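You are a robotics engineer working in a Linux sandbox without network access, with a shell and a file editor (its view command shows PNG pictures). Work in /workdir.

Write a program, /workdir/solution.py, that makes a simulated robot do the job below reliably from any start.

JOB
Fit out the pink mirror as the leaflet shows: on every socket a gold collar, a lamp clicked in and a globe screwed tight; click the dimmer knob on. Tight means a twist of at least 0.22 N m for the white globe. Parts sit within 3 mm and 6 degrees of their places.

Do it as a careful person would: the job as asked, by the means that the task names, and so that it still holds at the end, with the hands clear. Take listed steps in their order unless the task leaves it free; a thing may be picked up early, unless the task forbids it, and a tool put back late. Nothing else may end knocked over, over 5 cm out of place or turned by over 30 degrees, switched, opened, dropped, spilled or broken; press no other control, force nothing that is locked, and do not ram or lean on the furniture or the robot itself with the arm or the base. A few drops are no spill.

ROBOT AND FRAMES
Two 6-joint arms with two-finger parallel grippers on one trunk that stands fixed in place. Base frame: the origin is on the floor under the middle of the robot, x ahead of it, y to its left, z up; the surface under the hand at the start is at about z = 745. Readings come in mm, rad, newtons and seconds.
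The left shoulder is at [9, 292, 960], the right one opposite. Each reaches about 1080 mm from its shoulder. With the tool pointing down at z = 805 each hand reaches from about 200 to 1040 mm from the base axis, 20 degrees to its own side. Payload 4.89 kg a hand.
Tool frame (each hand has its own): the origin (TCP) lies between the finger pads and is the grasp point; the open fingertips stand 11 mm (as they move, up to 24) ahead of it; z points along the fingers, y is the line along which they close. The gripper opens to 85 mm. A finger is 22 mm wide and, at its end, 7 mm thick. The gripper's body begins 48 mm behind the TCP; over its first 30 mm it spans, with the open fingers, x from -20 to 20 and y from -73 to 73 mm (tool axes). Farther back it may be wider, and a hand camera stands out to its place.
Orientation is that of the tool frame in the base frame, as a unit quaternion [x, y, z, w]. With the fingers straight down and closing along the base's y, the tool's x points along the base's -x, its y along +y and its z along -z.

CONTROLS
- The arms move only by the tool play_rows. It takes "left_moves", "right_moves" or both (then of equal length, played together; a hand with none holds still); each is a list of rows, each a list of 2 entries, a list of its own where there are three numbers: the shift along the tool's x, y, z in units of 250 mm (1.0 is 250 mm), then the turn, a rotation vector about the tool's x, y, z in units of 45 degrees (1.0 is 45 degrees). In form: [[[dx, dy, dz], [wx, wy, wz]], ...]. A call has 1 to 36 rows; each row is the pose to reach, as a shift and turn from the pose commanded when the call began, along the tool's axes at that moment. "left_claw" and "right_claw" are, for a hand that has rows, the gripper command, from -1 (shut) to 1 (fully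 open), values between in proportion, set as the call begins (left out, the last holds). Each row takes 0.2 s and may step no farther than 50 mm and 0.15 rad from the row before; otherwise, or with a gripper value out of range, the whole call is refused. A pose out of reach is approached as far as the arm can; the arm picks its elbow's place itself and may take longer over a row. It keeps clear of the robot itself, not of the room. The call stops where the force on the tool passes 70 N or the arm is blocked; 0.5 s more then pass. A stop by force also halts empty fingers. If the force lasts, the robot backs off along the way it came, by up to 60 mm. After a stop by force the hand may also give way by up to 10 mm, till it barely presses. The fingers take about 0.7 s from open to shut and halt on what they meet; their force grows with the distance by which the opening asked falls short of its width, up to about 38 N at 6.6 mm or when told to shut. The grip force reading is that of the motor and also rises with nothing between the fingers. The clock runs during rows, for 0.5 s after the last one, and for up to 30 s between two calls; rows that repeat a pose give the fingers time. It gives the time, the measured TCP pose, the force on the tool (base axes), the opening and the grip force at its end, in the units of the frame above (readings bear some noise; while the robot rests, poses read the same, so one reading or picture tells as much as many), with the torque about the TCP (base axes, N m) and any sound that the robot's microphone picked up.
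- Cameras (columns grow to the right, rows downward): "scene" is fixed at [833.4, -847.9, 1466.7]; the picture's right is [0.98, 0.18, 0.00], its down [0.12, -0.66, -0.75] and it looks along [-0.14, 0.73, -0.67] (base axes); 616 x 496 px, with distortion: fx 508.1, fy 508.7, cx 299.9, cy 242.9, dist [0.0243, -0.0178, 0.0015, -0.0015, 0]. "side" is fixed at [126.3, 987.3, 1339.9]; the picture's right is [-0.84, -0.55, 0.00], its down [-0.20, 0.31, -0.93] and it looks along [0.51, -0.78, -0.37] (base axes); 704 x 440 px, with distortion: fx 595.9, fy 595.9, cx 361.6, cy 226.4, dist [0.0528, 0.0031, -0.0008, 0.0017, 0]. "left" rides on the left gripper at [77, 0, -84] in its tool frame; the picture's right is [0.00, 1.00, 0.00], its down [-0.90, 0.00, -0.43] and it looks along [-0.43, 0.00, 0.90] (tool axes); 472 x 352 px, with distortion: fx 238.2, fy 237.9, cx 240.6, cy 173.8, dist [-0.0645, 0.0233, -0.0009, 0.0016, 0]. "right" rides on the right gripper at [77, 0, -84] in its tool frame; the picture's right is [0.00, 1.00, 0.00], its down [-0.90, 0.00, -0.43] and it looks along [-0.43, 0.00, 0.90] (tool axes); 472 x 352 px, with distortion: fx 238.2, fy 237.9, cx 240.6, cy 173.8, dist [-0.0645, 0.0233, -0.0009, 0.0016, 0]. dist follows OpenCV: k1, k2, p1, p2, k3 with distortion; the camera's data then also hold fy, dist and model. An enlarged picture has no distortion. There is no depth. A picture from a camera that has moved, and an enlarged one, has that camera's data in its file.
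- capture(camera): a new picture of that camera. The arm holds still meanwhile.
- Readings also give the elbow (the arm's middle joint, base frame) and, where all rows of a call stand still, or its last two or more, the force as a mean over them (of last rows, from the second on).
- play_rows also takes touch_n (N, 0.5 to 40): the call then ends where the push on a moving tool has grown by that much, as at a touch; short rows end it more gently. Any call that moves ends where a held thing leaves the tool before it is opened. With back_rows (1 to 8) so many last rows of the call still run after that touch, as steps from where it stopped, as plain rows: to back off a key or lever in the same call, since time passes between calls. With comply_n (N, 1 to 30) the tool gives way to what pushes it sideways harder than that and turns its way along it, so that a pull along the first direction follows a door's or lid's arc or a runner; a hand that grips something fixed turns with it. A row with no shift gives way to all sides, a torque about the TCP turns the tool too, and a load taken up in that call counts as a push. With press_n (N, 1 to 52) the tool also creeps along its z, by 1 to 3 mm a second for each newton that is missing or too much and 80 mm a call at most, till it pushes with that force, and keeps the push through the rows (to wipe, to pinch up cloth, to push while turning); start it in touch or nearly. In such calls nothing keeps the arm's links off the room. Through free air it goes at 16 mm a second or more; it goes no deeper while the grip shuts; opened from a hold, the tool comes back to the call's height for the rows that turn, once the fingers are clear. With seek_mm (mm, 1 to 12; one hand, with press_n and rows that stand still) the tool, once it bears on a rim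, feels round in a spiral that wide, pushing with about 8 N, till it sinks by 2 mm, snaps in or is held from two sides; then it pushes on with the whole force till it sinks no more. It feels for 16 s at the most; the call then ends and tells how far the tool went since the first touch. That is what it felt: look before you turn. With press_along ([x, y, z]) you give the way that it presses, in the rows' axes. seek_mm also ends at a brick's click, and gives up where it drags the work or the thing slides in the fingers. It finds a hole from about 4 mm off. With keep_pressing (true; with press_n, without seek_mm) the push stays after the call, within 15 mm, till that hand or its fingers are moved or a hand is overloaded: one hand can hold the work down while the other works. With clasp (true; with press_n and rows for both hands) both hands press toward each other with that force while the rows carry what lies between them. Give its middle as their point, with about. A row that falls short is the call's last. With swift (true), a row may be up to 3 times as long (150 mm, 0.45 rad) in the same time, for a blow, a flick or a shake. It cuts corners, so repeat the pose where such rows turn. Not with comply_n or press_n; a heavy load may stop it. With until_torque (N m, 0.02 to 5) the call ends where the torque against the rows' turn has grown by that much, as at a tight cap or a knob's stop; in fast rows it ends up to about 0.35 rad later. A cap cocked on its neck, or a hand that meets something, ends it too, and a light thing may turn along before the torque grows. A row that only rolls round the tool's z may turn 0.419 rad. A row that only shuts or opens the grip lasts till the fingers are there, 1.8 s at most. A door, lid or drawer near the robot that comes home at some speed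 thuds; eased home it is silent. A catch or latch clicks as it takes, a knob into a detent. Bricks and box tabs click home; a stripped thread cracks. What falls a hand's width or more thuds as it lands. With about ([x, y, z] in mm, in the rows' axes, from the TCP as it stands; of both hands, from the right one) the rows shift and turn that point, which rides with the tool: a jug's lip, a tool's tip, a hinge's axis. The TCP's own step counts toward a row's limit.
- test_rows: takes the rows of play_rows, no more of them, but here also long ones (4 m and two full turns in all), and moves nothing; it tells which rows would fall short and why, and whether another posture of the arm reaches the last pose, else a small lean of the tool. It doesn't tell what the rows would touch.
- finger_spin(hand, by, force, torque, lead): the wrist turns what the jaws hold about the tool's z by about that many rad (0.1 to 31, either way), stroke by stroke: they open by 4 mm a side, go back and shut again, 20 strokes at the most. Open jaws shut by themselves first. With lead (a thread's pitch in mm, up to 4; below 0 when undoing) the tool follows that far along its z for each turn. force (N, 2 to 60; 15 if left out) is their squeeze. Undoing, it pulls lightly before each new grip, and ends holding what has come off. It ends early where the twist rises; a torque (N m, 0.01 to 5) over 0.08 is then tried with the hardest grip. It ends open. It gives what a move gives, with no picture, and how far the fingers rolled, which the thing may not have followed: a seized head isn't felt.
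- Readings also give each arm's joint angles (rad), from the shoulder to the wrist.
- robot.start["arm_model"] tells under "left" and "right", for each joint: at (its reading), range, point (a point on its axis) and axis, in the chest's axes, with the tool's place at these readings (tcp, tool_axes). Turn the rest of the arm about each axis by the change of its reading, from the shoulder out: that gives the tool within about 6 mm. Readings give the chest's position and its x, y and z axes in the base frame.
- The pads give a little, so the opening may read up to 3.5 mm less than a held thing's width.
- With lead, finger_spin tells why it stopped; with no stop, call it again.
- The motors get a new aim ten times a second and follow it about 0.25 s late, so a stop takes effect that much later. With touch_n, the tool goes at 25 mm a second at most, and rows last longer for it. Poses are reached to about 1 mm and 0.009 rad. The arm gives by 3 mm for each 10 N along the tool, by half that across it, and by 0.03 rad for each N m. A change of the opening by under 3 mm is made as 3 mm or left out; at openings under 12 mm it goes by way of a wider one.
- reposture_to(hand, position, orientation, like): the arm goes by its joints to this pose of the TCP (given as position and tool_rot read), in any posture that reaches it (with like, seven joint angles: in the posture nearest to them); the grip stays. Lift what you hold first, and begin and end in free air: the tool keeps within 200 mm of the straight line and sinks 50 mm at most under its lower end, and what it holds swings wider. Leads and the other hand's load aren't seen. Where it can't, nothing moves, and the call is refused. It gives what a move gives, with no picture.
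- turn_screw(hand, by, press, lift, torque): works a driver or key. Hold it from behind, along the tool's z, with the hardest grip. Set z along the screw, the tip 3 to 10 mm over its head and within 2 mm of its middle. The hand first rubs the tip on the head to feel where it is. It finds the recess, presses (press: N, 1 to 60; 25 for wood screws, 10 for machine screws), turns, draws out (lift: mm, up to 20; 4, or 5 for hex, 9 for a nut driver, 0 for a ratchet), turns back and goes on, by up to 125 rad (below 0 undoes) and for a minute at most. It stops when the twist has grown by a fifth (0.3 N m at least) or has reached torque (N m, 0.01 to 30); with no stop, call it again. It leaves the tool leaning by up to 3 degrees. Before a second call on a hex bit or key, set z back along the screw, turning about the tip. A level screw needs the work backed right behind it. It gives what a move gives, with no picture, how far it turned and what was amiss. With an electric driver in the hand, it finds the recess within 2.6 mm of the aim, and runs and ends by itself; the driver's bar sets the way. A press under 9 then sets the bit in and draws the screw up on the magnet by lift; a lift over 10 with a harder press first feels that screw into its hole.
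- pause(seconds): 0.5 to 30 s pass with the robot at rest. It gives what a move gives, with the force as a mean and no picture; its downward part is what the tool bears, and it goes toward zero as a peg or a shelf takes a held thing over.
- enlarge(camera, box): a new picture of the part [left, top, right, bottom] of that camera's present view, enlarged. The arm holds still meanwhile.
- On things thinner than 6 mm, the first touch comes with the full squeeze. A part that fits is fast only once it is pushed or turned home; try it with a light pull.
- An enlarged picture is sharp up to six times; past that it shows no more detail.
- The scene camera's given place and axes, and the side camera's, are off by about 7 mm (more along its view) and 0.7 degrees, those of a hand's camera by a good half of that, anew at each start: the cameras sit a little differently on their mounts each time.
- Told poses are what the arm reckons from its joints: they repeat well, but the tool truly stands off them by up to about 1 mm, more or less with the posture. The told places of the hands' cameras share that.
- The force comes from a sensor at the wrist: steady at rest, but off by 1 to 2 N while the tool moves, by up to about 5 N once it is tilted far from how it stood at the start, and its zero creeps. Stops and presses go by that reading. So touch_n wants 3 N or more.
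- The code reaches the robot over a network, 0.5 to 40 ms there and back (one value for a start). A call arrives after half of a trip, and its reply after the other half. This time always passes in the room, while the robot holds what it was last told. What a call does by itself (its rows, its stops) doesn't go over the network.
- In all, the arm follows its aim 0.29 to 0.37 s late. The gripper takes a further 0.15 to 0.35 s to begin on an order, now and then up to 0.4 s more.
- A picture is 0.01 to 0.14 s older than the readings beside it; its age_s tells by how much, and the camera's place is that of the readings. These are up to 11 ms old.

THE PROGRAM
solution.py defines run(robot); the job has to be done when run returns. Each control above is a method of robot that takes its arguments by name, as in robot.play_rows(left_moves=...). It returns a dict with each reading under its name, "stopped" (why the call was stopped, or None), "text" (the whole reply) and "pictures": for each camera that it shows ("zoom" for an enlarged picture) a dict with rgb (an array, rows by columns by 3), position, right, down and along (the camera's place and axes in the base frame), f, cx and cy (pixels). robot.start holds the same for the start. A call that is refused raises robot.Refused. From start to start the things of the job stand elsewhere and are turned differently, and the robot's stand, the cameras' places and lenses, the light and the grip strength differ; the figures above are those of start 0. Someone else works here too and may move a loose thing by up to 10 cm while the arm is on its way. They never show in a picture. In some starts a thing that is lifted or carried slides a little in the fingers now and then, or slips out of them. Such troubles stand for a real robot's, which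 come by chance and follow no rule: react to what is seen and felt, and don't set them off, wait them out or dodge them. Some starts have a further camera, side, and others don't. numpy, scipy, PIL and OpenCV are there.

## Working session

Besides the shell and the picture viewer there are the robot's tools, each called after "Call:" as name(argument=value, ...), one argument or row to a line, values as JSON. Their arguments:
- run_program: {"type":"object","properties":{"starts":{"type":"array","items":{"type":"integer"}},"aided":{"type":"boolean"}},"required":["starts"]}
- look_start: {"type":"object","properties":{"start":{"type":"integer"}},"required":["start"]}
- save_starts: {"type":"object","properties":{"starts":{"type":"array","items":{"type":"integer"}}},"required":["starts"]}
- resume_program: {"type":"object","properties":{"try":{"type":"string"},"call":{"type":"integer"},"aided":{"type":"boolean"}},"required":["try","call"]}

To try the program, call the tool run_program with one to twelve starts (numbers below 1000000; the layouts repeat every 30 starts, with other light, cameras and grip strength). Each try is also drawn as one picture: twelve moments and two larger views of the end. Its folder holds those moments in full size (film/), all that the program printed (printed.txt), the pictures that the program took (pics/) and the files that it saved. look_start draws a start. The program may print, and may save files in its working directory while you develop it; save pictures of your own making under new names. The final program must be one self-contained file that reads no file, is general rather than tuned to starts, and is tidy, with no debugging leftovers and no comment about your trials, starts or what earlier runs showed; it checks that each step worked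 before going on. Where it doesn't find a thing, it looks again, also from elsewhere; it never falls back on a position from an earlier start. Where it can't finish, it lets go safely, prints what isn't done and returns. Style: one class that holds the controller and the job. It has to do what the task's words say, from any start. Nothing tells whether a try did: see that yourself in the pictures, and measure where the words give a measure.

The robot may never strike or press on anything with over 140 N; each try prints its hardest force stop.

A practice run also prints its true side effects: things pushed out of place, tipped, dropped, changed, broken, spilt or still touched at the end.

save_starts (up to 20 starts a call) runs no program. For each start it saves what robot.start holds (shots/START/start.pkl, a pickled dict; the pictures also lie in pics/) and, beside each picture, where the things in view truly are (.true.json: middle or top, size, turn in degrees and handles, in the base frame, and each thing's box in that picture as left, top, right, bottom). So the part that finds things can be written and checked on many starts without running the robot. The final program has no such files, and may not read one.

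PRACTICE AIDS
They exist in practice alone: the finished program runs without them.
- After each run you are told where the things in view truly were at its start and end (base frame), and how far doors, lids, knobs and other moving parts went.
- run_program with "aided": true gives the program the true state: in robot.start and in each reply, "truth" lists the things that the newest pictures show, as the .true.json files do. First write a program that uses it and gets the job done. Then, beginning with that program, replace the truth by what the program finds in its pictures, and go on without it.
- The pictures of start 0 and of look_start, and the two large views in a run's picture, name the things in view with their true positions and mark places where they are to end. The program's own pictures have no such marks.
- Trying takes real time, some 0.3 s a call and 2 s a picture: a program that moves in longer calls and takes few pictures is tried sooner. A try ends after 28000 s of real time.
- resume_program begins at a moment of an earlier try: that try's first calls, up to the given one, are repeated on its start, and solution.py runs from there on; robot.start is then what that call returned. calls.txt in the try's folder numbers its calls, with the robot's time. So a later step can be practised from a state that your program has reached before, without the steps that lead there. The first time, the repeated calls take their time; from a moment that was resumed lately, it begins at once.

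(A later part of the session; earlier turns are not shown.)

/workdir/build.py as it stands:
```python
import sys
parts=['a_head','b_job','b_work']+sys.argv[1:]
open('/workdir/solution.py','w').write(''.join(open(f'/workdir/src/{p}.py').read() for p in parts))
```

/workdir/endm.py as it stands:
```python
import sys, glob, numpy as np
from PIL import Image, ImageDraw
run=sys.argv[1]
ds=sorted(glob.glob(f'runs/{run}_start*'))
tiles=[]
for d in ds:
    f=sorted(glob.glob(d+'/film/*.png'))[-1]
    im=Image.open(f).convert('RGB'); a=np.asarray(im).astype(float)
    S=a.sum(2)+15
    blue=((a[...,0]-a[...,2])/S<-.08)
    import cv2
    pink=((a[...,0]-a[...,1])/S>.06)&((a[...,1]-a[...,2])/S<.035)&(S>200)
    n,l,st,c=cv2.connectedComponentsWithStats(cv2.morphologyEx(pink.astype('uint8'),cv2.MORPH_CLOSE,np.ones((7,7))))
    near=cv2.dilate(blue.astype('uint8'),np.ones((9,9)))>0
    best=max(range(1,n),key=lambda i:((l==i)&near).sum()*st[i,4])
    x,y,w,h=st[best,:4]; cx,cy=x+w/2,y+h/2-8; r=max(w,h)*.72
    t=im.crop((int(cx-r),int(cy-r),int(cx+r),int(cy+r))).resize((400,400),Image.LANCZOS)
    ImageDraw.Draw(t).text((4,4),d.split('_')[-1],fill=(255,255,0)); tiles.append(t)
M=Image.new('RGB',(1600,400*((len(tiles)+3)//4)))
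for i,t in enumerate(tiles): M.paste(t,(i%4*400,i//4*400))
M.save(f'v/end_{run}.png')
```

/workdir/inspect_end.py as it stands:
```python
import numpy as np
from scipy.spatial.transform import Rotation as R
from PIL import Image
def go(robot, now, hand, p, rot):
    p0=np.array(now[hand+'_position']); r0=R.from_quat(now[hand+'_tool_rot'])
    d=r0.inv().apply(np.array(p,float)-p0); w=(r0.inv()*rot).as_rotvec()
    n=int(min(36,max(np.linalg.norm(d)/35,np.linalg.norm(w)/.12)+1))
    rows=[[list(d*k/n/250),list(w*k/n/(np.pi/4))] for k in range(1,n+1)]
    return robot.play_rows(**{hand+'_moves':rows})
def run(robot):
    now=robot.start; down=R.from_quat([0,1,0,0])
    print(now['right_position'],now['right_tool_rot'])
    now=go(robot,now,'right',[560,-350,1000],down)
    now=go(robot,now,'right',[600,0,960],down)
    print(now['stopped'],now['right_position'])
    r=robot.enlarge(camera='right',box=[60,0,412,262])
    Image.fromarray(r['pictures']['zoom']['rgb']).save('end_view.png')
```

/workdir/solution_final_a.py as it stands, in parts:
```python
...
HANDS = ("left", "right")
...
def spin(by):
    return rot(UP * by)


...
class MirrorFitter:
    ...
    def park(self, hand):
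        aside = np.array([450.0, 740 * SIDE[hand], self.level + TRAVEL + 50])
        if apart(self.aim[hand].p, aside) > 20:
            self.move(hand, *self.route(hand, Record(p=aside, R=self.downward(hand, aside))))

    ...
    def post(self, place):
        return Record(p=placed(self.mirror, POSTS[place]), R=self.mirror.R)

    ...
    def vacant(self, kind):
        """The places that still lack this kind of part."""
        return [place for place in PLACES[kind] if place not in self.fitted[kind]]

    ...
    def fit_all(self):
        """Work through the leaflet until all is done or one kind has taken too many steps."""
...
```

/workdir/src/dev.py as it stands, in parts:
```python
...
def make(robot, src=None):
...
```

```bash
cd /workdir; python3 endm.py 053; grep -n "def \|^class " solution.py | awk -F'def ' '{printf "%s%s; ", $1, $2}' | sed 's/(self[^;]*;/;/g; s/  */ /g' | cut -c1-4000
```

```text
44:unit(v):; 49:rot(vector):; 53:rotvec(matrix):; 57:spin(by):; 61:angle(a, b):; 65:swing(a, b):; 70:frame(z, x):; 77:heading(yaw):; 81:bearing(v):; 85:wrapped(turn, period):; 90:apart(a, b):; 95:at_height(point, height):; 99:turns(count):; 103:circle(radius, height, count):; 107:lattice(xs, ys, z=0.0):; 112:square(half, count):; 116:placed(pose, local):; 121:compose(outer, inner):; 125:relative(outer, pose):; 129:shifted(pose, by):; 133:altered(record, **changes):; 137:within(points, plate, margin=0.0):; 145:rectangle(x0, x1, y0, y1, z):; 150:model(gap, rings=(), drums=(), ball=None, block=None, lines=(), bore=0.0, core=0.0, tint=None,; 178:inside(shape, points, slack):; 195:outline(shape, eyes):; 219:skin(shape):; 280:core_of(pose, shape):; 284:overlap(a, b):; 294:nearer_hand(point):; 298:fingertip(width):; 303:finger_corners(width, side):; 310:hand_outline(width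, opening):; 328:ways_to_grip(kind, axis):; 337: add(use, R, point, width, depths, cost):; 381:place_camera(picture, mount):; 389:table_colour(picture):; 396:develop(view, white):; 417:project(view, points):; 422:sample(image, pixels, kind=cv2.INTER_LINEAR):; 427:shows(view, points):; 432:mask_out(view, corners):; 438:mosaic(views, points, tint):; 445:edge_evidence(view, pixels, along, kind=cv2.INTER_LINEAR):; 454:roundness(view, centres, radius):; 465:spot(kind, view, ground, step):; 484:scatter(pose, shifts, rotations=((0, 0, 0),), pivot=0.0):; 491:guesses(shape, poses, locate):; 501:edges_near(shape, view, p, R, steps):; 522:fit(shape, views, p, R, reaches, hold=(0.02, 0.02, 0.02, 2, 2, 2)):; 553:closure(shape, views, pose):; 572:heard(reply, *sounds):; 576:class MirrorFitter:; 579: __init__; 596: read_arm; 609: call; 617: pose; 621: width; 624: foot; 627: outward; 631: joints; 655: reaches; 658: nearest; 667: downward; 671: play; 690: move; 715: settle; 722: slide; 728: feel; 732: set_grip; 735: route; 750: park; 755: travel; 762: look; 782: look_down; 790: variation; 796: floor; 801: in_leaflet; 807: post; 810: seat; 814: fixtures; 821: find_mat; 836: find_leaflet; 844: find_mirror; 866: relocate_mirror; 871: get_bearings; 890: touch_level; 901: remounted; 905: adjust_camera; 917: mirror_for(x):; 921: misses(x):; 935: calibrate; 952: prepare; 968: globe_poses; 978: recognise; 982: on_sight_line(height):; 985: resting(hold):; 1015: lies_loose; 1023: find_things; 1038: take_stock; 1060: patches; 1067: scan; 1070: loose; 1073: vacant; 1077: search; 1090: close_up; 1100: relief; 1117: height(points, margin):; 1124: grips; 1145: within_reach; 1166: serves; 1171: choose; 1189: cost(grip):; 1204: free_spots; 1220: part; 1224: tool_for; 1228: close_on; 1236: check_hold; 1240: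 back_off; 1244: let_go; 1250: pick; 1272: pushes; 1293: nudge; 1310: set_down; 1337: look_at_held; 1342: update_held; 1347: gauge; 1372: find_blade; 1380: gauge_for_fitting; 1396: has_slid; 1413: meeting; 1419: show; 1429: hand_over; 1462: upright; 1470: hover; 1489: line_up; 1507: short_of_home; 1510: lower; 1515: press; 1524: is_on; 1531: forget; 1536: seat_collar; 1549: click_in; 1570: press_lamp; 1585: set_globe_on; 1600: wrist_room; 1604: roll; 1611: wind_back; 1614: regrip; 1623: tighten; 1635: screw_tight; 1659: retighten; 1664: install; 1679: pull_mirror; 1694: fit_one; 1733: free_hands; 1750: attempt; 1760: unfinished; 1764: fit_all; 1776: work; 1792:run(robot):; 
```

View /workdir/v/end_053.png

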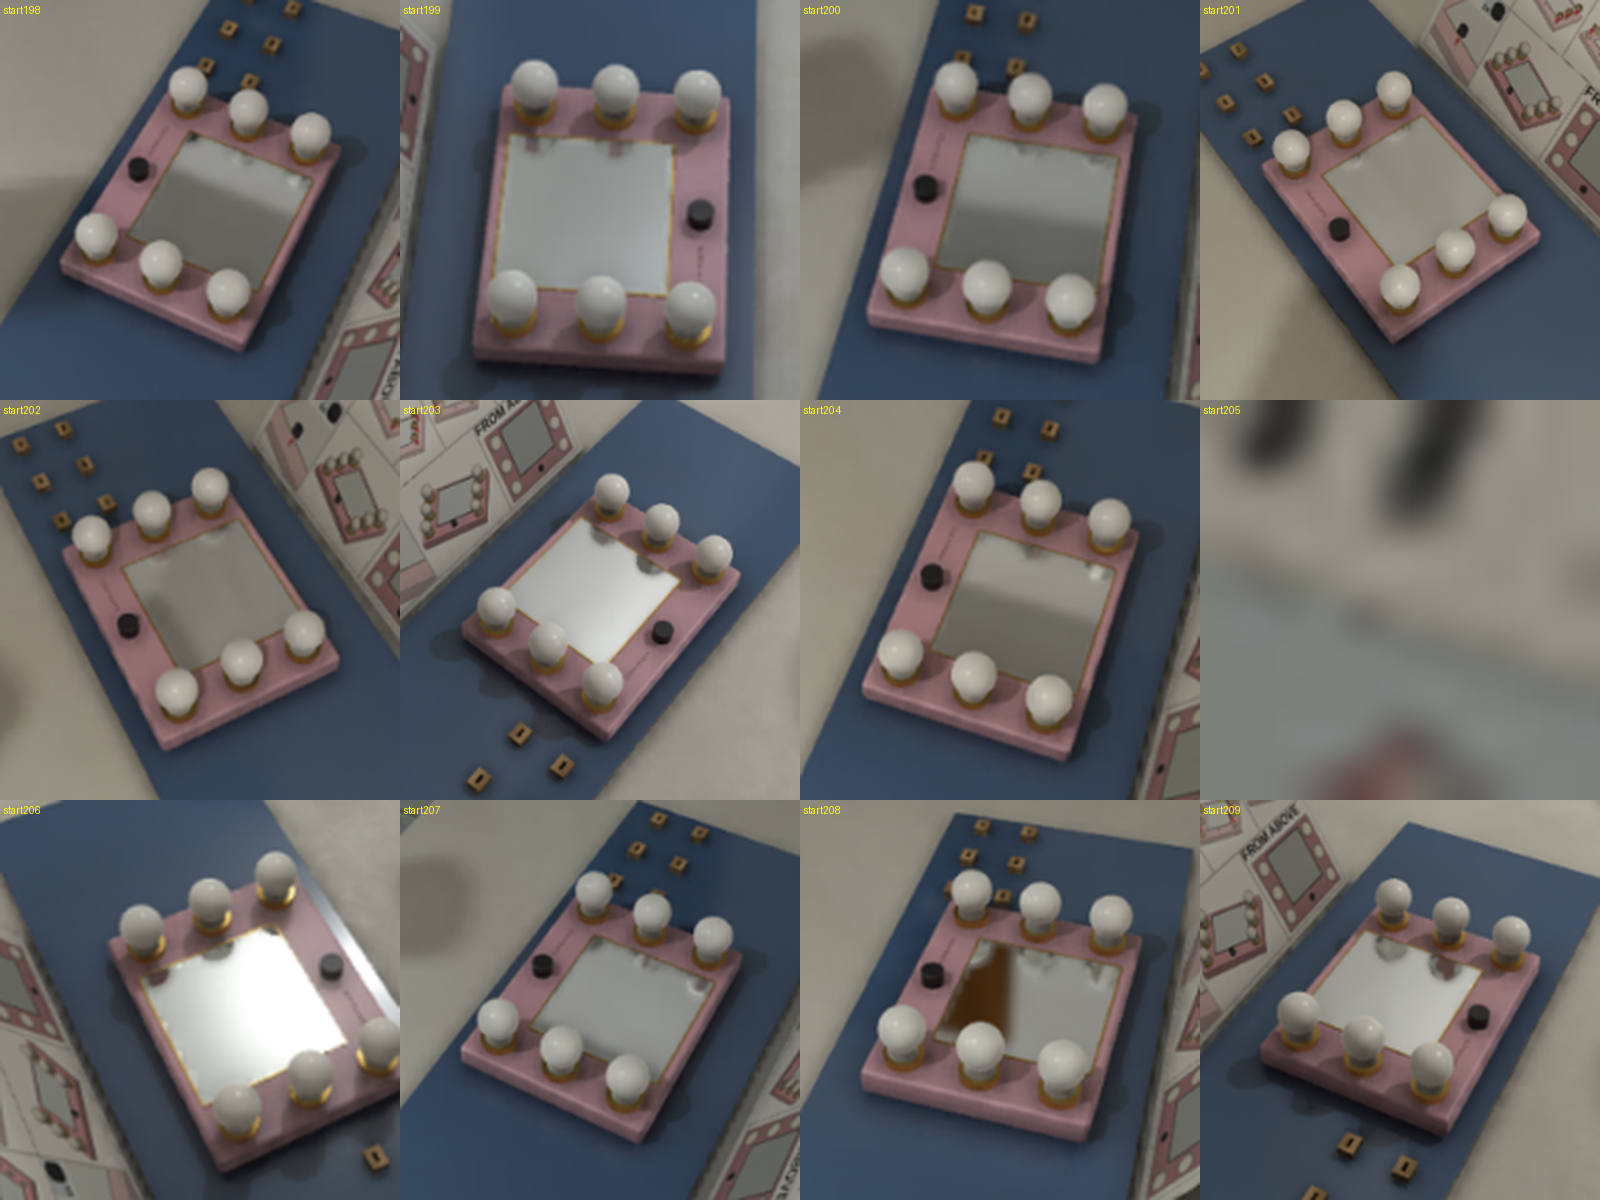

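View /workdir/runs/053_start205/film.png

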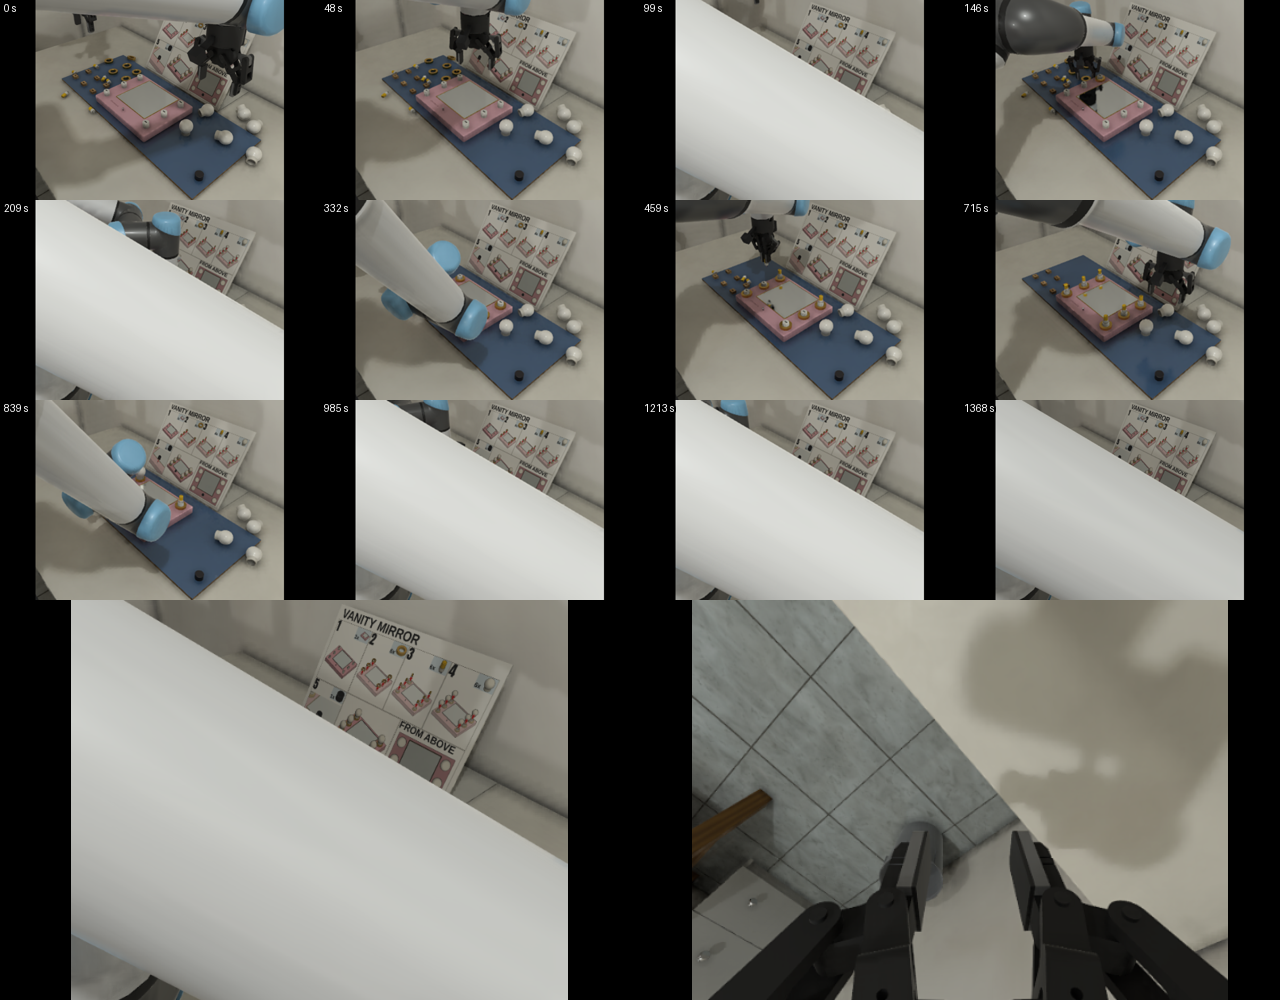

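```bash
cd /workdir && sed -n 1337,1412p solution.py; sed -n 1462,1584p solution.py; sed -n 1664,1678p solution.py
```

```text
    def look_at_held(self, camera, hand):
        kind = self.held[hand].kind
        middle = placed(self.part(hand), UP * (SHAPES[kind].core - 5))
        return self.look(camera, middle, 1.2 * RADIUS[kind] + 24)

    def update_held(self, hand, seen):
        if seen.quality < 0.25:
            raise RuntimeError(f"the {self.held[hand].kind} is not seen in the {hand} hand")
        vars(self.held[hand]).update(vars(relative(self.pose(hand), seen)))

    def gauge(self, hand):
        """Measure the part in a hand with both cameras, and return the other camera's view.

        The two arms reckon a little differently, so that view is shifted until both agree. Of a
        globe, the ball is found first and then its neck, which may point anywhere.
        """
        kind, part, axes = self.held[hand].kind, self.part(hand), self.pose(hand).R.T
        shape = BALL if kind == "globe" else UNTINTED[kind]
        own, other = (self.look_at_held(camera, hand) for camera in (hand, OTHER[hand]))
        across = unit(np.cross(own.eye - part.p, other.eye - part.p))
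        others = [altered(other, eye=other.eye + across * slip) for slip in range(-3, 4)]
        tried = scatter(part, square(4, 3)[..., :2] @ axes[::2],
                        np.outer([0, 0.25, -0.25], axes[1]), shape.core)
        seen, other = max(((fit(shape, [own, view], *tried, (3.5, 2, 1, 0.5)), view)
                           for view in others), key=lambda each: each[0].quality)
        if kind == "globe":
            shift = core_of(seen, shape) - core_of(part, shape)
            fans = [scatter(part, shift, square(*fan).reshape(-1, 3) @ part.R.T, shape.core)
                    for fan in ((0.28, 5), (1.1, 17))]
            slightly, widely = (fit(UNTINTED[kind], [own, other], *fan, (3, 2, 2, 2))
                                for fan in fans)
            seen = widely if widely.quality > slightly.quality + 0.05 else slightly
        self.update_held(hand, seen)
        return other

    def find_blade(self, hand, view):
        """Measure which way a held lamp's blade faces, and return the roll that shows it end on."""
        lamp, R = self.part(hand), self.pose(hand).R
        tried = scatter(lamp, np.zeros(3), np.outer(turns(18) / 2, lamp.R[:, 2]))
        blade = fit(BLADED_LAMP, [view], *tried, (1.2, 0.7, 0.4, 0.4), (0.3, 0.3, 0.3, 30, 30, 30))
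        self.held[hand].R = R.T @ frame(lamp.R[:, 2], blade.R[:, 0])
        return wrapped(bearing((view.eye - blade.p) @ R) - bearing(blade.R[:, 0] @ R), np.pi)

    def gauge_for_fitting(self, hand):
        """Measure a part that is held along its axis.

        A lamp is rolled until its blade shows nearly end on. The cameras then face each other and
        judge depth badly, so that second look serves for the blade alone.
        """
        view, tool, part = self.gauge(hand), self.aim[hand], self.held[hand]
        slant = self.find_blade(hand, view) if part.kind == "lamp" else 0.0
        if abs(slant) > 0.5:
            origin, axis = part.p, part.R[:, 2]
            way = -np.sign(tool.R[2, 1])  # this takes the camera away from the other hand
            roll = spin(way * (way * slant % np.pi - 0.3))
            self.move(hand, Record(p=tool.p, R=tool.R @ roll), rest=2)
            self.find_blade(hand, self.gauge(hand))
            part.p, part.R = origin, frame(axis, part.R[:, 0])

    def has_slid(self, hand):
        """Measure the part with the hand's own camera, and tell whether it moved in the fingers.

        One view is a weak judge of tilt, so of two good fits the straighter one is preferred.
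        """
        kind, part, axes = self.held[hand].kind, self.part(hand), self.pose(hand).R.T
        shape, views = UNTINTED[kind], [self.look_at_held(hand, hand)]
        tilts, drops = ([0], [0]) if kind in ("lamp", "globe") else (np.arange(-4, 5) / 10, [0, 4])
        shifts = lattice([0, 3, -3], drops)[..., :2] @ axes[::2]
        hold = (0.02, 0.02, 10 if kind == "lamp" else 0.02, 200, 200, 1e6)
        seen = max((fit(shape, views, *scatter(part, shifts, [tilt * axes[1]], shape.core),
                        (3.5, 2, 1, 0.5), hold) for tilt in tilts),
                   key=lambda each: each.quality - 0.25 * angle(each.R[:, 2], -axes[2]))
        self.update_held(hand, seen)
        return (np.linalg.norm(axes[::2] @ (seen.p - part.p)) > (5 if kind == "globe" else 2.6)
                or angle(seen.R[:, 2], part.R[:, 2]) > 0.07)

    def upright(self, hand, R):
        """The turn of the tool next to R with the held part upright and a blade along its slot."""
        part = self.held[hand]
        R = rot(swing(R @ part.R[:, 2], UP)) @ R
        if part.kind == "lamp":
            R = spin(wrapped(bearing(self.mirror.R[:, 1]) - bearing(R @ part.R[:, 0]), np.pi)) @ R
        return R

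    def hover(self, hand, place, shape, rise=0.0):
        """Go over a place and return the middle of the shape that stands this high over its top."""
        for _ in range(2):
            post = shifted(self.post(place), UP * rise)
            R = self.downward(hand, post.p, 1.3 * (shape is LAMP_ON_SOCKET) + self.variation())
            if self.held[hand]:
                R = frame(-UP, self.upright(hand, R)[:, 0])
            above = at_height(post.p, self.level + TRAVEL) - R[:, 0] * 20
            self.travel(hand, self.nearest(hand, above, R), rest=2)
            view = self.look(hand, core_of(post, shape), 36)
            seen = fit(shape, [view], *scatter(post, square(4, 5)), (1.5, 0.8, 0.4), FLAT)
            if seen.quality > 0.3 and apart(seen.p, post.p) < 7:
                self.mirror.p = self.mirror.p + (seen.p - post.p) * [0.5, 0.5, 0]
                return seen.p
            self.relocate_mirror(hand)
            if not self.serves(hand, place):
                break
        raise RuntimeError("the place on the mirror was not found")

    def line_up(self, hand, place):
        """Bring the held part upright to just over its place, and return the middle of that."""
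        part = self.held[hand]
        target = {"globe": LAMP_ON_SOCKET, "knob": SHAFT}.get(part.kind, SOCKET)
        for last in (False, False, True):
            middle = self.hover(hand, place, target)
            self.check_hold(hand)
            if not self.has_slid(hand) or part.kind in ("collar", "knob") or last:
                break
            self.show(hand)
        sunk = part.kind == "knob" and part.p[2] < fingertip(part.width) + 1
        if sunk or angle(part.R[:, 2], -UP) > 0.45:
            raise RuntimeError(f"the {part.kind} has shifted too far in the fingers")
        R = self.upright(hand, self.aim[hand].R)
        goal = self.tool_for(hand, at_height(middle, self.level + CLEAR[part.kind]), R)
        self.settle(hand, self.nearest(hand, goal.p + UP * 8, R), goal)
        return middle

    def short_of_home(self, hand):
        return self.part(hand).p[2] - self.level - HOME[self.held[hand].kind]

    def lower(self, hand, step):
        """Let the held part down until it touches, and return how far it is then from home."""
        self.feel(hand, self.pose(hand).p - UP * (self.short_of_home(hand) + 3), step)
        return self.short_of_home(hand)

    def press(self, hand, force, **options):
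        """Push straight down with this force, and ease off again."""
        R = self.aim[hand].R
        reply = self.play(hand, [self.aim[hand]] * 12, press_n=force,
                          press_along=(-UP @ R).tolist(), **options)
        give = max(0, reply[hand + "_wrist_force"][2]) / 4.0
        self.aim[hand] = Record(p=self.pose(hand).p - UP * give, R=R)
        self.slide(hand, UP * give)

    def is_on(self, hand, kind, middle):
        """Whether the camera sees a part at home on the place with this middle."""
        shape, home = SHAPES[kind], self.seat(kind, middle)
        view = self.look(hand, core_of(home, shape), RADIUS[kind] + 25)
        seen = fit(shape, [view], *scatter(home, square(2, 3)), (2, 1, 0.6), FLAT)
        return seen.quality > 0.28 and apart(seen.p, middle) < 2.5

    def forget(self, kind, place):
        """Count a place as vacant again."""
        self.fitted[kind].discard(place)
        self.unsure[kind].discard(place)

    def seat_collar(self, hand, place):
        """Lower a collar round a socket, and tell whether it went down."""
        middle = self.line_up(hand, place)
        if self.lower(hand, 5) > 4:
            self.press(hand, 8, seek_mm=4)
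            if self.lower(hand, 5) > 4:
                return False
        self.let_go(hand)
        if not self.is_on(hand, "collar", middle):
            raise RuntimeError("the collar does not sit on its socket")
        self.fitted["collar"].add(place)
        return True

    def click_in(self, hand, place):
        """Press a lamp or the knob home, and tell whether it was heard to click.

        A lamp that stands on the rim would tip under the push, so it feels for its slot first.
        That search may end in the slot without the full push, and with a load to one side.
        """
        self.line_up(hand, place)
        kind, before = self.held[hand].kind, self.clicks
        if self.lower(hand, 2) < 4 or kind == "knob":
            self.press(hand, 25)
        if self.clicks == before:
            self.press(hand, 30, seek_mm=4)
        if self.clicks == before and self.short_of_home(hand) < 3:
            self.slide(hand, np.multiply(self.now[hand + "_wrist_force"], [0.15, 0.15, 0]))
            self.press(hand, 25)
        if self.clicks == before:
            return False
        self.fitted[kind].add(place)
        self.let_go(hand)
        return True

    def press_lamp(self, hand, place):
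        """Press a lamp that may have popped out with the shut fingers, if it still stands."""
        try:
            middle = self.hover(hand, place, LAMP_ON_SOCKET)
        except RuntimeError:
            self.forget("lamp", place)
            raise
        top = Record(p=middle + UP * (LAMP_HEIGHT + fingertip(0)), R=self.aim[hand].R)
        self.move(hand, shifted(top, UP * 15), opening=0, rest=4)
        if not self.feel(hand, top.p - UP * 6, 3):
            raise RuntimeError("the lamp was not felt where it was seen")
        self.press(hand, 25)
        self.back_off(hand)
        self.unsure["lamp"].discard(place)

    def install(self, hand, place):
        """Put the held part on its place. If it won't go, lift it, measure it and try again."""
        kind = self.held[hand].kind
        put_on = {"collar": self.seat_collar, "globe": self.set_globe_on}.get(kind, self.click_in)
        for _ in range(3):
            if put_on(hand, place):
                return
            self.mishaps += 1
            self.move(hand, shifted(self.aim[hand], UP * 45))
            if kind in ("lamp", "globe"):
                self.show(hand)
        raise RuntimeError(f"the {kind} did not go home")

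    # ------------------------------------------------------------ the job
```

```bash
cd /workdir && cat src/d_x.py; sed -n 1,200p src/dev.py | grep -n -A32 "^def make"; ls runs/048_start174/ck | head -40 | tr '\n' ' '; cp inspect_end.py solution.py
```

```text
def run(robot):
    j = make(robot, '048_start175'); j.unsure['globe'] |= {0, 5}
    j.fit_all()
    for h in HANDS: j.park(h)
    print(j.unfinished())
88:def make(robot, src=None):
89-    spy = Spy(robot)
90-    if src is None: j = Dev(spy)
91-    else:
92-        j = Dev.__new__(Dev); j.robot = spy
93-        f = min(glob.glob(f'/workdir/runs/{src}/ck/*.pkl'), key=lambda f: abs(float(os.path.basename(f)[:-4]) - robot.start['t']))
94-        j.nudges = []; j.misses = []; j.clicks = 0; j.unsure = {k: set() for k in PLACES}; print('resume', f, robot.start['t']); vars(j).update(pickle.load(open(f, 'rb')))
95-        if not hasattr(j, 'leaflet'): j.leaflet = Record(p=placed(j.mat, np.array([j.mat.half[0] + 4.6, 1.2, TABLE])), R=j.mat.R)
96-    j.T0 = time.time(); return j
1008.9.pkl 1051.3.pkl 108.9.pkl 1112.8.pkl 1128.1.pkl 1150.0.pkl 117.2.pkl 1214.3.pkl 1237.6.pkl 1250.3.pkl 129.6.pkl 137.8.pkl 149.6.pkl 159.1.pkl 171.7.pkl 180.2.pkl 204.8.pkl 224.9.pkl 236.0.pkl 266.0.pkl 286.1.pkl 296.6.pkl 320.3.pkl 337.6.pkl 363.0.pkl 385.6.pkl 416.8.pkl 434.5.pkl 473.3.pkl 490.3.pkl 530.0.pkl 546.1.pkl 565.9.pkl 594.7.pkl 612.9.pkl 633.9.pkl 695.8.pkl 730.9.pkl 790.5.pkl 805.0.pkl 
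```

Call:
resume_program(
  try="053_start205",
  call=818,
)

```text
start 205: the program ran to its end; ended at 1374 s after 3 calls; force stops 0; side effects: none; picture: runs/054_start205/film.png
truly, at the start (base frame, mm): pink vanity mirror middle [605.0, -40.0, 779.0], turned -90.0 degrees; gold collar middle [694.0, 326.0, 758.0], turned 60.0 degrees; gold collar middle [730.0, 233.0, 758.0], turned -90.0 degrees; gold collar middle [730.0, 161.0, 758.0], turned -90.0 degrees; gold collar middle [794.0, 285.0, 756.0], turned -171.0 degrees; gold collar middle [656.0, 233.0, 758.0], turned -90.0 degrees; gold collar middle [663.0, 147.0, 758.0], turned 53.0 degrees; yellow lamp capsule middle [622.0, 316.0, 761.0], turned 15.0 degrees; white globe middle [744.0, -223.0, 775.0], turned 72.0 degrees; yellow lamp capsule middle [596.0, 211.0, 761.0], turned -71.0 degrees; white globe middle [839.0, -312.0, 768.0], turned 104.0 degrees; yellow lamp capsule middle [596.0, 174.0, 761.0], turned -1.0 degrees; white globe middle [687.0, -346.0, 775.0], turned 16.0 degrees; yellow lamp capsule middle [524.0, 332.0, 761.0], turned 29.0 degrees; white globe middle [625.0, -240.0, 781.0], turned -90.0 degrees; yellow lamp capsule middle [426.0, 225.0, 752.0], turned -81.0 degrees
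truly, at the end (base frame, mm): pink vanity mirror middle [605.0, -42.0, 779.0], turned -90.0 degrees; gold collar middle [526.0, 73.0, 788.0], turned 38.0 degrees; gold collar middle [604.0, -157.0, 788.0], turned -122.0 degrees; gold collar middle [683.0, 72.0, 788.0], turned -96.0 degrees; gold collar middle [526.0, -156.0, 788.0], turned 140.0 degrees; gold collar middle [604.0, 73.0, 788.0], turned -107.0 degrees; gold collar middle [682.0, -158.0, 788.0], turned 32.0 degrees; yellow lamp capsule middle [682.0, -158.0, 814.0], turned 89.0 degrees; white globe middle [682.0, -158.0, 820.0], turned 64.0 degrees; yellow lamp capsule middle [604.0, -157.0, 814.0], turned 89.0 degrees; white globe middle [527.0, 73.0, 820.0], turned 99.0 degrees; yellow lamp capsule middle [527.0, 73.0, 814.0], turned -91.0 degrees; white globe middle [605.0, 73.0, 820.0], turned -149.0 degrees; yellow lamp capsule middle [526.0, -157.0, 814.0], turned -90.0 degrees; white globe middle [683.0, 72.0, 820.0], turned -3.0 degrees; yellow lamp capsule middle [605.0, 73.0, 814.0], turned 89.0 degrees
[450.0, -740.4, 958.9] [0.339, 0.941, 0.0, -0.001]
None [598.8, -0.1, 959.8]
```

```bash
cd /workdir && cp solution_final_a.py solution.py; ls runs/048_start176/ck | sed 's/.pkl//' | sort -n | tr '\n' ' '; echo; grep -n -i -E "snap|fit_one|click" runs/048_start176/log.txt | cut -c1-170 | head -40; sed -n 1,87p src/dev.py | grep -n -B2 -A8 "ck/"
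```

```text
95.5 111.0 120.9 135.8 144.1 156.5 165.1 191.9 212.2 221.3 240.6 251.0 264.8 274.2 304.8 323.1 349.4 375.8 394.2 437.9 456.7 490.9 509.8 540.9 594.5 621.6 658.1 676.4 709.3 772.8 810.2 870.9 907.9 970.1 1007.2 1069.7 1110.2 1170.6 1206.3 1270.1 1284.1 
50:@t96 r128 fit_one collar vacant [0, 1, 2, 3, 4, 5] known 6 ck 95.5
76:@t121 r167 fit_one collar vacant [0, 2, 3, 4, 5] known 5 ck 120.9
101:@t144 r200 fit_one collar vacant [2, 3, 4, 5] known 4 ck 144.1
126:@t165 r228 fit_one collar vacant [2, 4, 5] known 3 ck 165.1
142:@t192 r259 fit_one collar vacant [2, 4, 5] known 3 ck 191.9
168:@t221 r294 fit_one collar vacant [4, 5] known 2 ck 221.3
195:@t251 r329 fit_one collar vacant [4] known 1 ck 251.0
220:@t274 r359 fit_one lamp vacant [0, 1, 2, 3, 4, 5] known 6 ck 274.2
253:  #222 t319.4 r5.5 press<click_in r n12 press_n=25 p[783.3, -105.0, 838.4] F[-3.4, -1.6, 24.3] T0.05 w13.6/36 q-0.54  ['heard: snap']
254:  #223 t320.3 r2.3 press<click_in r n1  p[783.3, -105.0, 838.4] F[-0.8, -0.5, 12.3] T0.04 w13.6/36 q-0.54  
258:@t323 r414 fit_one lamp vacant [0, 2, 3, 4, 5] known 5 ck 323.1
275:@t349 r438 fit_one lamp vacant [0, 2, 3, 4, 5] known 5 ck 349.4
305:  #265 t390.6 r5.1 press<click_in l n12 press_n=25 p[783.0, 124.1, 839.1] F[-3.2, -0.7, 23.9] T0.03 w13.1/35 q-0.04  ['heard: snap']
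306:  #266 t391.5 r1.4 press<click_in l n1  p[783.0, 124.2, 839.1] F[-1.3, -1.3, 11.9] T0.04 w13.1/36 q-0.04  
310:@t394 r488 fit_one lamp vacant [2, 3, 4, 5] known 4 ck 394.2
349:  #302 t452.9 r4.2 press<click_in l n12 press_n=25 p[704.6, -106.5, 838.4] F[-5.3, 4.4, 24.1] T0.04 w13.6/36 q-1.40  ['heard: snap']
350:  #303 t453.8 r1.2 press<click_in l n1  p[704.6, -106.5, 838.4] F[-3.0, 2.6, 13.9] T0.05 w13.6/36 q-1.40  
354:@t457 r543 fit_one lamp vacant [2, 4, 5] known 3 ck 456.7
389:  #335 t505.7 r4.4 press<click_in r n12 press_n=25 p[705.7, 125.6, 839.1] F[-5.2, -4.2, 23.6] T0.04 w13.6/36 q0.87  ['heard: snap']
390:  #336 t506.6 r1.2 press<click_in r n1  p[705.6, 125.6, 839.1] F[-0.1, -3.4, 12.2] T0.01 w13.6/36 q0.88  
394:@t510 r591 fit_one lamp vacant [4, 5] known 2 ck 509.8
412:@t541 r613 fit_one lamp vacant [4, 5] known 2 ck 540.9
453:  #391 t618.4 r30.1 press<click_in r n12 press_n=30 seek_mm=4 p[626.9, -106.5, 841.8] F[0.6, 1.2, 0.2] T0.03 w13.6/36 q0.81 row 12 (right hand): it sank and bears aga
454:  #392 t619.3 r4.4 press<click_in r n1  p[626.9, -106.6, 841.8] F[0.2, 1.7, -1.5] T0.03 w13.6/35 q0.81  
458:@t622 r708 fit_one lamp vacant [4] known 1 ck 621.6
493:  #424 t672.8 r4.8 press<click_in l n12 press_n=25 p[629.1, 124.5, 839.5] F[-2.1, 1.1, 22.6] T0.01 w13.1/36 q0.44  ['heard: snap']
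494:  #425 t673.7 r1.4 press<click_in l n1  p[629.2, 124.5, 839.5] F[1.2, 2.0, 9.5] T0.04 w13.1/36 q0.44  
498:@t676 r769 fit_one globe vacant [0, 1, 2, 3, 4, 5] known 6 ck 676.4
560:@t773 r867 fit_one globe vacant [0, 2, 3, 4, 5] known 5 ck 772.8
625:@t871 r978 fit_one globe vacant [2, 3, 4, 5] known 4 ck 870.9
690:@t970 r1087 fit_one globe vacant [2, 4, 5] known 3 ck 970.1
755:@t1070 r1207 fit_one globe vacant [4, 5] known 2 ck 1069.7
821:@t1171 r1314 fit_one globe vacant [4] known 1 ck 1170.6
888:@t1270 r1422 fit_one knob vacant [6] known 1 ck 1270.1
909:  #789 t1294.3 r7.1 press<click_in l n12 press_n=25 p[617.5, 10.4, 809.0] F[-4.6, 1.7, 26.3] T0.05 w23.9/35 q-0.19  ['heard: snap']
910:  #790 t1295.1 r2.1 press<click_in l n1  p[617.6, 10.3, 809.0] F[-0.7, -1.0, 10.7] T0.04 w23.9/35 q-0.19  
45-    def note(s, *a): LOG.write('@t%.0f r%.0f ' % (s.robot.t, time.time() - s.T0) + ' '.join(map(str, a)) + '\n')
46-    def save(s):
47:        pickle.dump({k: v for k, v in vars(s).items() if k not in ('robot', 'T0')}, open('ck/%.1f.pkl' % s.now['t'], 'wb'))
48-    def take_stock(s, views, centre, half):
49-        new = super().take_stock(views, centre, half); NF[0] += 1
50-        pickle.dump(dict(who='stock', views=[slim(v) for v in views], centre=centre, half=half, things=new, level=s.level, mat=s.mat, leaflet=s.leaflet, mirror=s.mirror, fitted=s.fitted), open('dbg/%d.pkl' % NF[0], 'wb'))
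51-        LOG.write('  STOCK%d ' % NF[0] + '; '.join('%s%s %.0f q%.2f' % (t.kind[0], t.core.round().astype(int), tilt(t.R), t.quality) for t in new) + '\n')
52-        return new
53-    def fit_all(s):
54-        try: return super().fit_all()
55-        except InterruptedError: s.note('GIVING UP'); return False
```

View /workdir/runs/054_start205/end_view.png

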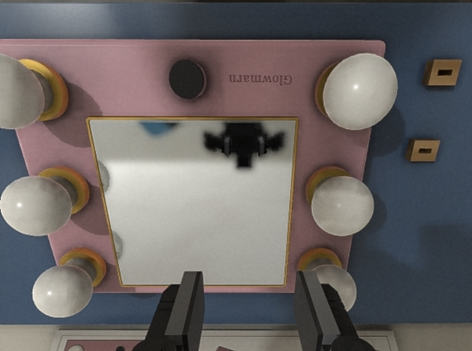

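```bash
cd /workdir && cat > src/d_x.py <<'E'
def run(robot):
    j = make(robot, '048_start176')
    BIAS = {1: 6, 0: -7, 3: 8, 2: -9, 5: 11, 4: -13}; cur = [0]
    up0, inst0 = j.upright, j.install
    def upright(hand, R):
        R = up0(hand, R)
        return spin(np.radians(cur[0])) @ R if j.held[hand].kind == 'lamp' else R
    def install(hand, place):
        cur[0] = BIAS[place]; print('place', place, j.post(place).p.round(), 'bias', cur[0])
        try: inst0(hand, place)
        except RuntimeError: BIAS[place] = 0; raise
        finally: cur[0] = 0
    j.upright, j.install = upright, install
    j.unfinished = lambda: ['lamp'] if j.vacant('lamp') else []
    j.fit_all()
    for h in HANDS: j.park(h)
E
python3 build.py dev d_x; grep -n " 274.2 s" runs/048_start176/calls.txt
```

```text
194:194 274.2 s play_rows
195:195 274.2 s enlarge
```

Call:
resume_program(
  try="048_start176",
  call=195,
)

```text
start 176: the program crashed; ended at 274 s after 0 calls; force stops 0; side effects: none; picture: runs/055_start176/film.png
truly, at the start (base frame, mm): pink vanity mirror middle [705.0, 10.0, 779.0], turned -90.0 degrees; gold collar middle [897.0, 386.0, 755.0], turned -143.0 degrees; gold collar middle [830.0, 283.0, 758.0], turned -90.0 degrees; gold collar middle [830.0, 211.0, 758.0], turned -90.0 degrees; gold collar middle [756.0, 355.0, 758.0], turned -90.0 degrees; gold collar middle [768.0, 294.0, 758.0], turned -85.0 degrees; gold collar middle [765.0, 212.0, 758.0], turned 13.0 degrees; yellow lamp capsule middle [704.0, 312.0, 761.0], turned -32.0 degrees; white globe middle [844.0, -184.0, 775.0], turned 145.0 degrees; yellow lamp capsule middle [675.0, 283.0, 774.0], turned -90.0 degrees; white globe middle [915.0, -268.0,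 766.0], turned 132.0 degrees; yellow lamp capsule middle [675.0, 211.0, 774.0], turned -90.0 degrees; white globe middle [939.0, -430.0, 767.0], turned -37.0 degrees; yellow lamp capsule middle [546.0, 327.0, 752.0], turned -140.0 degrees; white globe middle [725.0, -190.0, 781.0], turned -90.0 degrees; yellow lamp capsule middle [547.0, 106.0, 752.0], turned -168.0 degrees
truly, at the end (base frame, mm): pink vanity mirror middle [705.0, 10.0, 779.0], turned -90.0 degrees; gold collar middle [705.0, 125.0, 788.0], turned 157.0 degrees; gold collar middle [783.0, 125.0, 788.0], turned -97.0 degrees; gold collar middle [783.0, -105.0, 788.0], turned -111.0 degrees; gold collar middle [626.0, 125.0, 788.0], turned -117.0 degrees; gold collar middle [627.0, -104.0, 788.0], turned -98.0 degrees; gold collar middle [705.0, -104.0, 788.0], turned -11.0 degrees; yellow lamp capsule middle [704.0, 312.0, 761.0], turned -32.0 degrees; white globe middle [844.0, -184.0, 775.0], turned 145.0 degrees; yellow lamp capsule middle [675.0, 283.0, 774.0], turned -90.0 degrees; white globe middle [915.0, -268.0, 766.0], turned 132.0 degrees; yellow lamp capsule middle [675.0, 211.0, 774.0], turned -90.0 degrees; white globe middle [939.0, -430.0, 767.0], turned -37.0 degrees; yellow lamp capsule middle [546.0, 327.0, 752.0], turned -140.0 degrees; white globe middle [725.0, -190.0, 781.0], turned -90.0 degrees; yellow lamp capsule middle [547.0, 106.0, 752.0], turned -168.0 degrees
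resume /workdir/runs/048_start176/ck/274.2.pkl 274.2
Traceback (most recent call last):
  File "solution.py", line 1900, in run
    j.fit_all()
    ~~~~~~~~~^^
  File "solution.py", line 1843, in fit_all
    try: return super().fit_all()
                ~~~~~~~~~~~~~~~^^
  File "solution.py", line 1770, in fit_all
    if not self.attempt(self.fit_one, kind):
           ~~~~~~~~~~~~^^^^^^^^^^^^^^^^^^^^
  File "solution.py", line 1866, in attempt
    return super().attempt(g)
           ~~~~~~~~~~~~~~~^^^
  File "solution.py", line 1753, in attempt
    step(*arguments)
    ~~~~^^^^^^^^^^^^
  File "solution.py", line 1864, in g
    try: step(*a)
         ~~~~^^^^
  File "solution.py", line 1847, in fit_one
    s.save(); s.note('fit_one', kind, 'vacant', s.vacant(kind), 'known', len(s.loose(kind)), 'ck %.1f' % s.now['t'])
    ~~~~~~^^
  File "solution.py", line 1836, in save
    pickle.dump({k: v for k, v in vars(s).items() if k not in ('robot', 'T0')}, open('ck/%.1f.pkl' % s.now['t'], 'wb'))
    ~~~~~~~~~~~^^^^^^^^^^^^^^^^^^^^^^^^^^^^^^^^^^^^^^^^^^^^^^^^^^^^^^^^^^^^^^^^^^^^^^^^^^^^^^^^^^^^^^^^^^^^^^^^^^^^^^^^
AttributeError: Can't get local object 'run.<locals>.upright'
```

```bash
cd /workdir && sed -i "s/    up0, inst0 = j.upright, j.install/    up0, inst0 = j.upright, j.install; j.save = lambda: None/" src/d_x.py && python3 build.py dev d_x && grep -c "j.save = lambda" solution.py
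```

```text
1
```

Call:
resume_program(
  try="048_start176",
  call=195,
)

```text
start 176: the program ran to its end; ended at 855 s after 313 calls; force stops 0; side effects: none; picture: runs/056_start176/film.png
truly, at the start (base frame, mm): pink vanity mirror middle [705.0, 10.0, 779.0], turned -90.0 degrees; gold collar middle [897.0, 386.0, 755.0], turned -143.0 degrees; gold collar middle [830.0, 283.0, 758.0], turned -90.0 degrees; gold collar middle [830.0, 211.0, 758.0], turned -90.0 degrees; gold collar middle [756.0, 355.0, 758.0], turned -90.0 degrees; gold collar middle [768.0, 294.0, 758.0], turned -85.0 degrees; gold collar middle [765.0, 212.0, 758.0], turned 13.0 degrees; yellow lamp capsule middle [704.0, 312.0, 761.0], turned -32.0 degrees; white globe middle [844.0, -184.0, 775.0], turned 145.0 degrees; yellow lamp capsule middle [675.0, 283.0, 774.0], turned -90.0 degrees; white globe middle [915.0, -268.0, 766.0], turned 132.0 degrees; yellow lamp capsule middle [675.0, 211.0, 774.0], turned -90.0 degrees; white globe middle [939.0, -430.0, 767.0], turned -37.0 degrees; yellow lamp capsule middle [546.0, 327.0, 752.0], turned -140.0 degrees; white globe middle [725.0, -190.0, 781.0], turned -90.0 degrees; yellow lamp capsule middle [547.0, 106.0, 752.0], turned -168.0 degrees
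truly, at the end (base frame, mm): pink vanity mirror middle [705.0, 8.0, 779.0], turned -90.0 degrees; gold collar middle [703.0, 124.0, 788.0], turned 157.0 degrees; gold collar middle [782.0, 124.0, 788.0], turned -97.0 degrees; gold collar middle [783.0, -106.0, 788.0], turned -110.0 degrees; gold collar middle [625.0, 123.0, 788.0], turned -117.0 degrees; gold collar middle [627.0, -107.0, 788.0], turned -98.0 degrees; gold collar middle [705.0, -106.0, 788.0], turned -11.0 degrees; yellow lamp capsule middle [704.0, 123.0, 814.0], turned 86.0 degrees; white globe middle [844.0, -184.0, 775.0], turned 145.0 degrees; yellow lamp capsule middle [782.0, 124.0, 814.0], turned -96.0 degrees; white globe middle [915.0, -268.0, 766.0], turned 132.0 degrees; yellow lamp capsule middle [783.0, -106.0, 814.0], turned -85.0 degrees; white globe middle [939.0, -430.0, 767.0], turned -37.0 degrees; yellow lamp capsule middle [627.0, -107.0, 814.0], turned -86.0 degrees; white globe middle [725.0, -190.0, 781.0], turned -90.0 degrees; yellow lamp capsule middle [705.0, -107.0, 814.0], turned 95.0 degrees
resume /workdir/runs/048_start176/ck/274.2.pkl 274.2
place 1 [ 782. -105.  804.] bias 6
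place 0 [782. 125. 804.] bias -7
place 3 [ 704. -105.  804.] bias 8
place 2 [704. 125. 804.] bias -9
place 5 [ 626. -105.  804.] bias 11
place 4 [626. 125. 804.] bias -13
Mishap: the lamp did not go home
Mishap: the lamp is no longer there
place 4 [626. 125. 804.] bias 0
```

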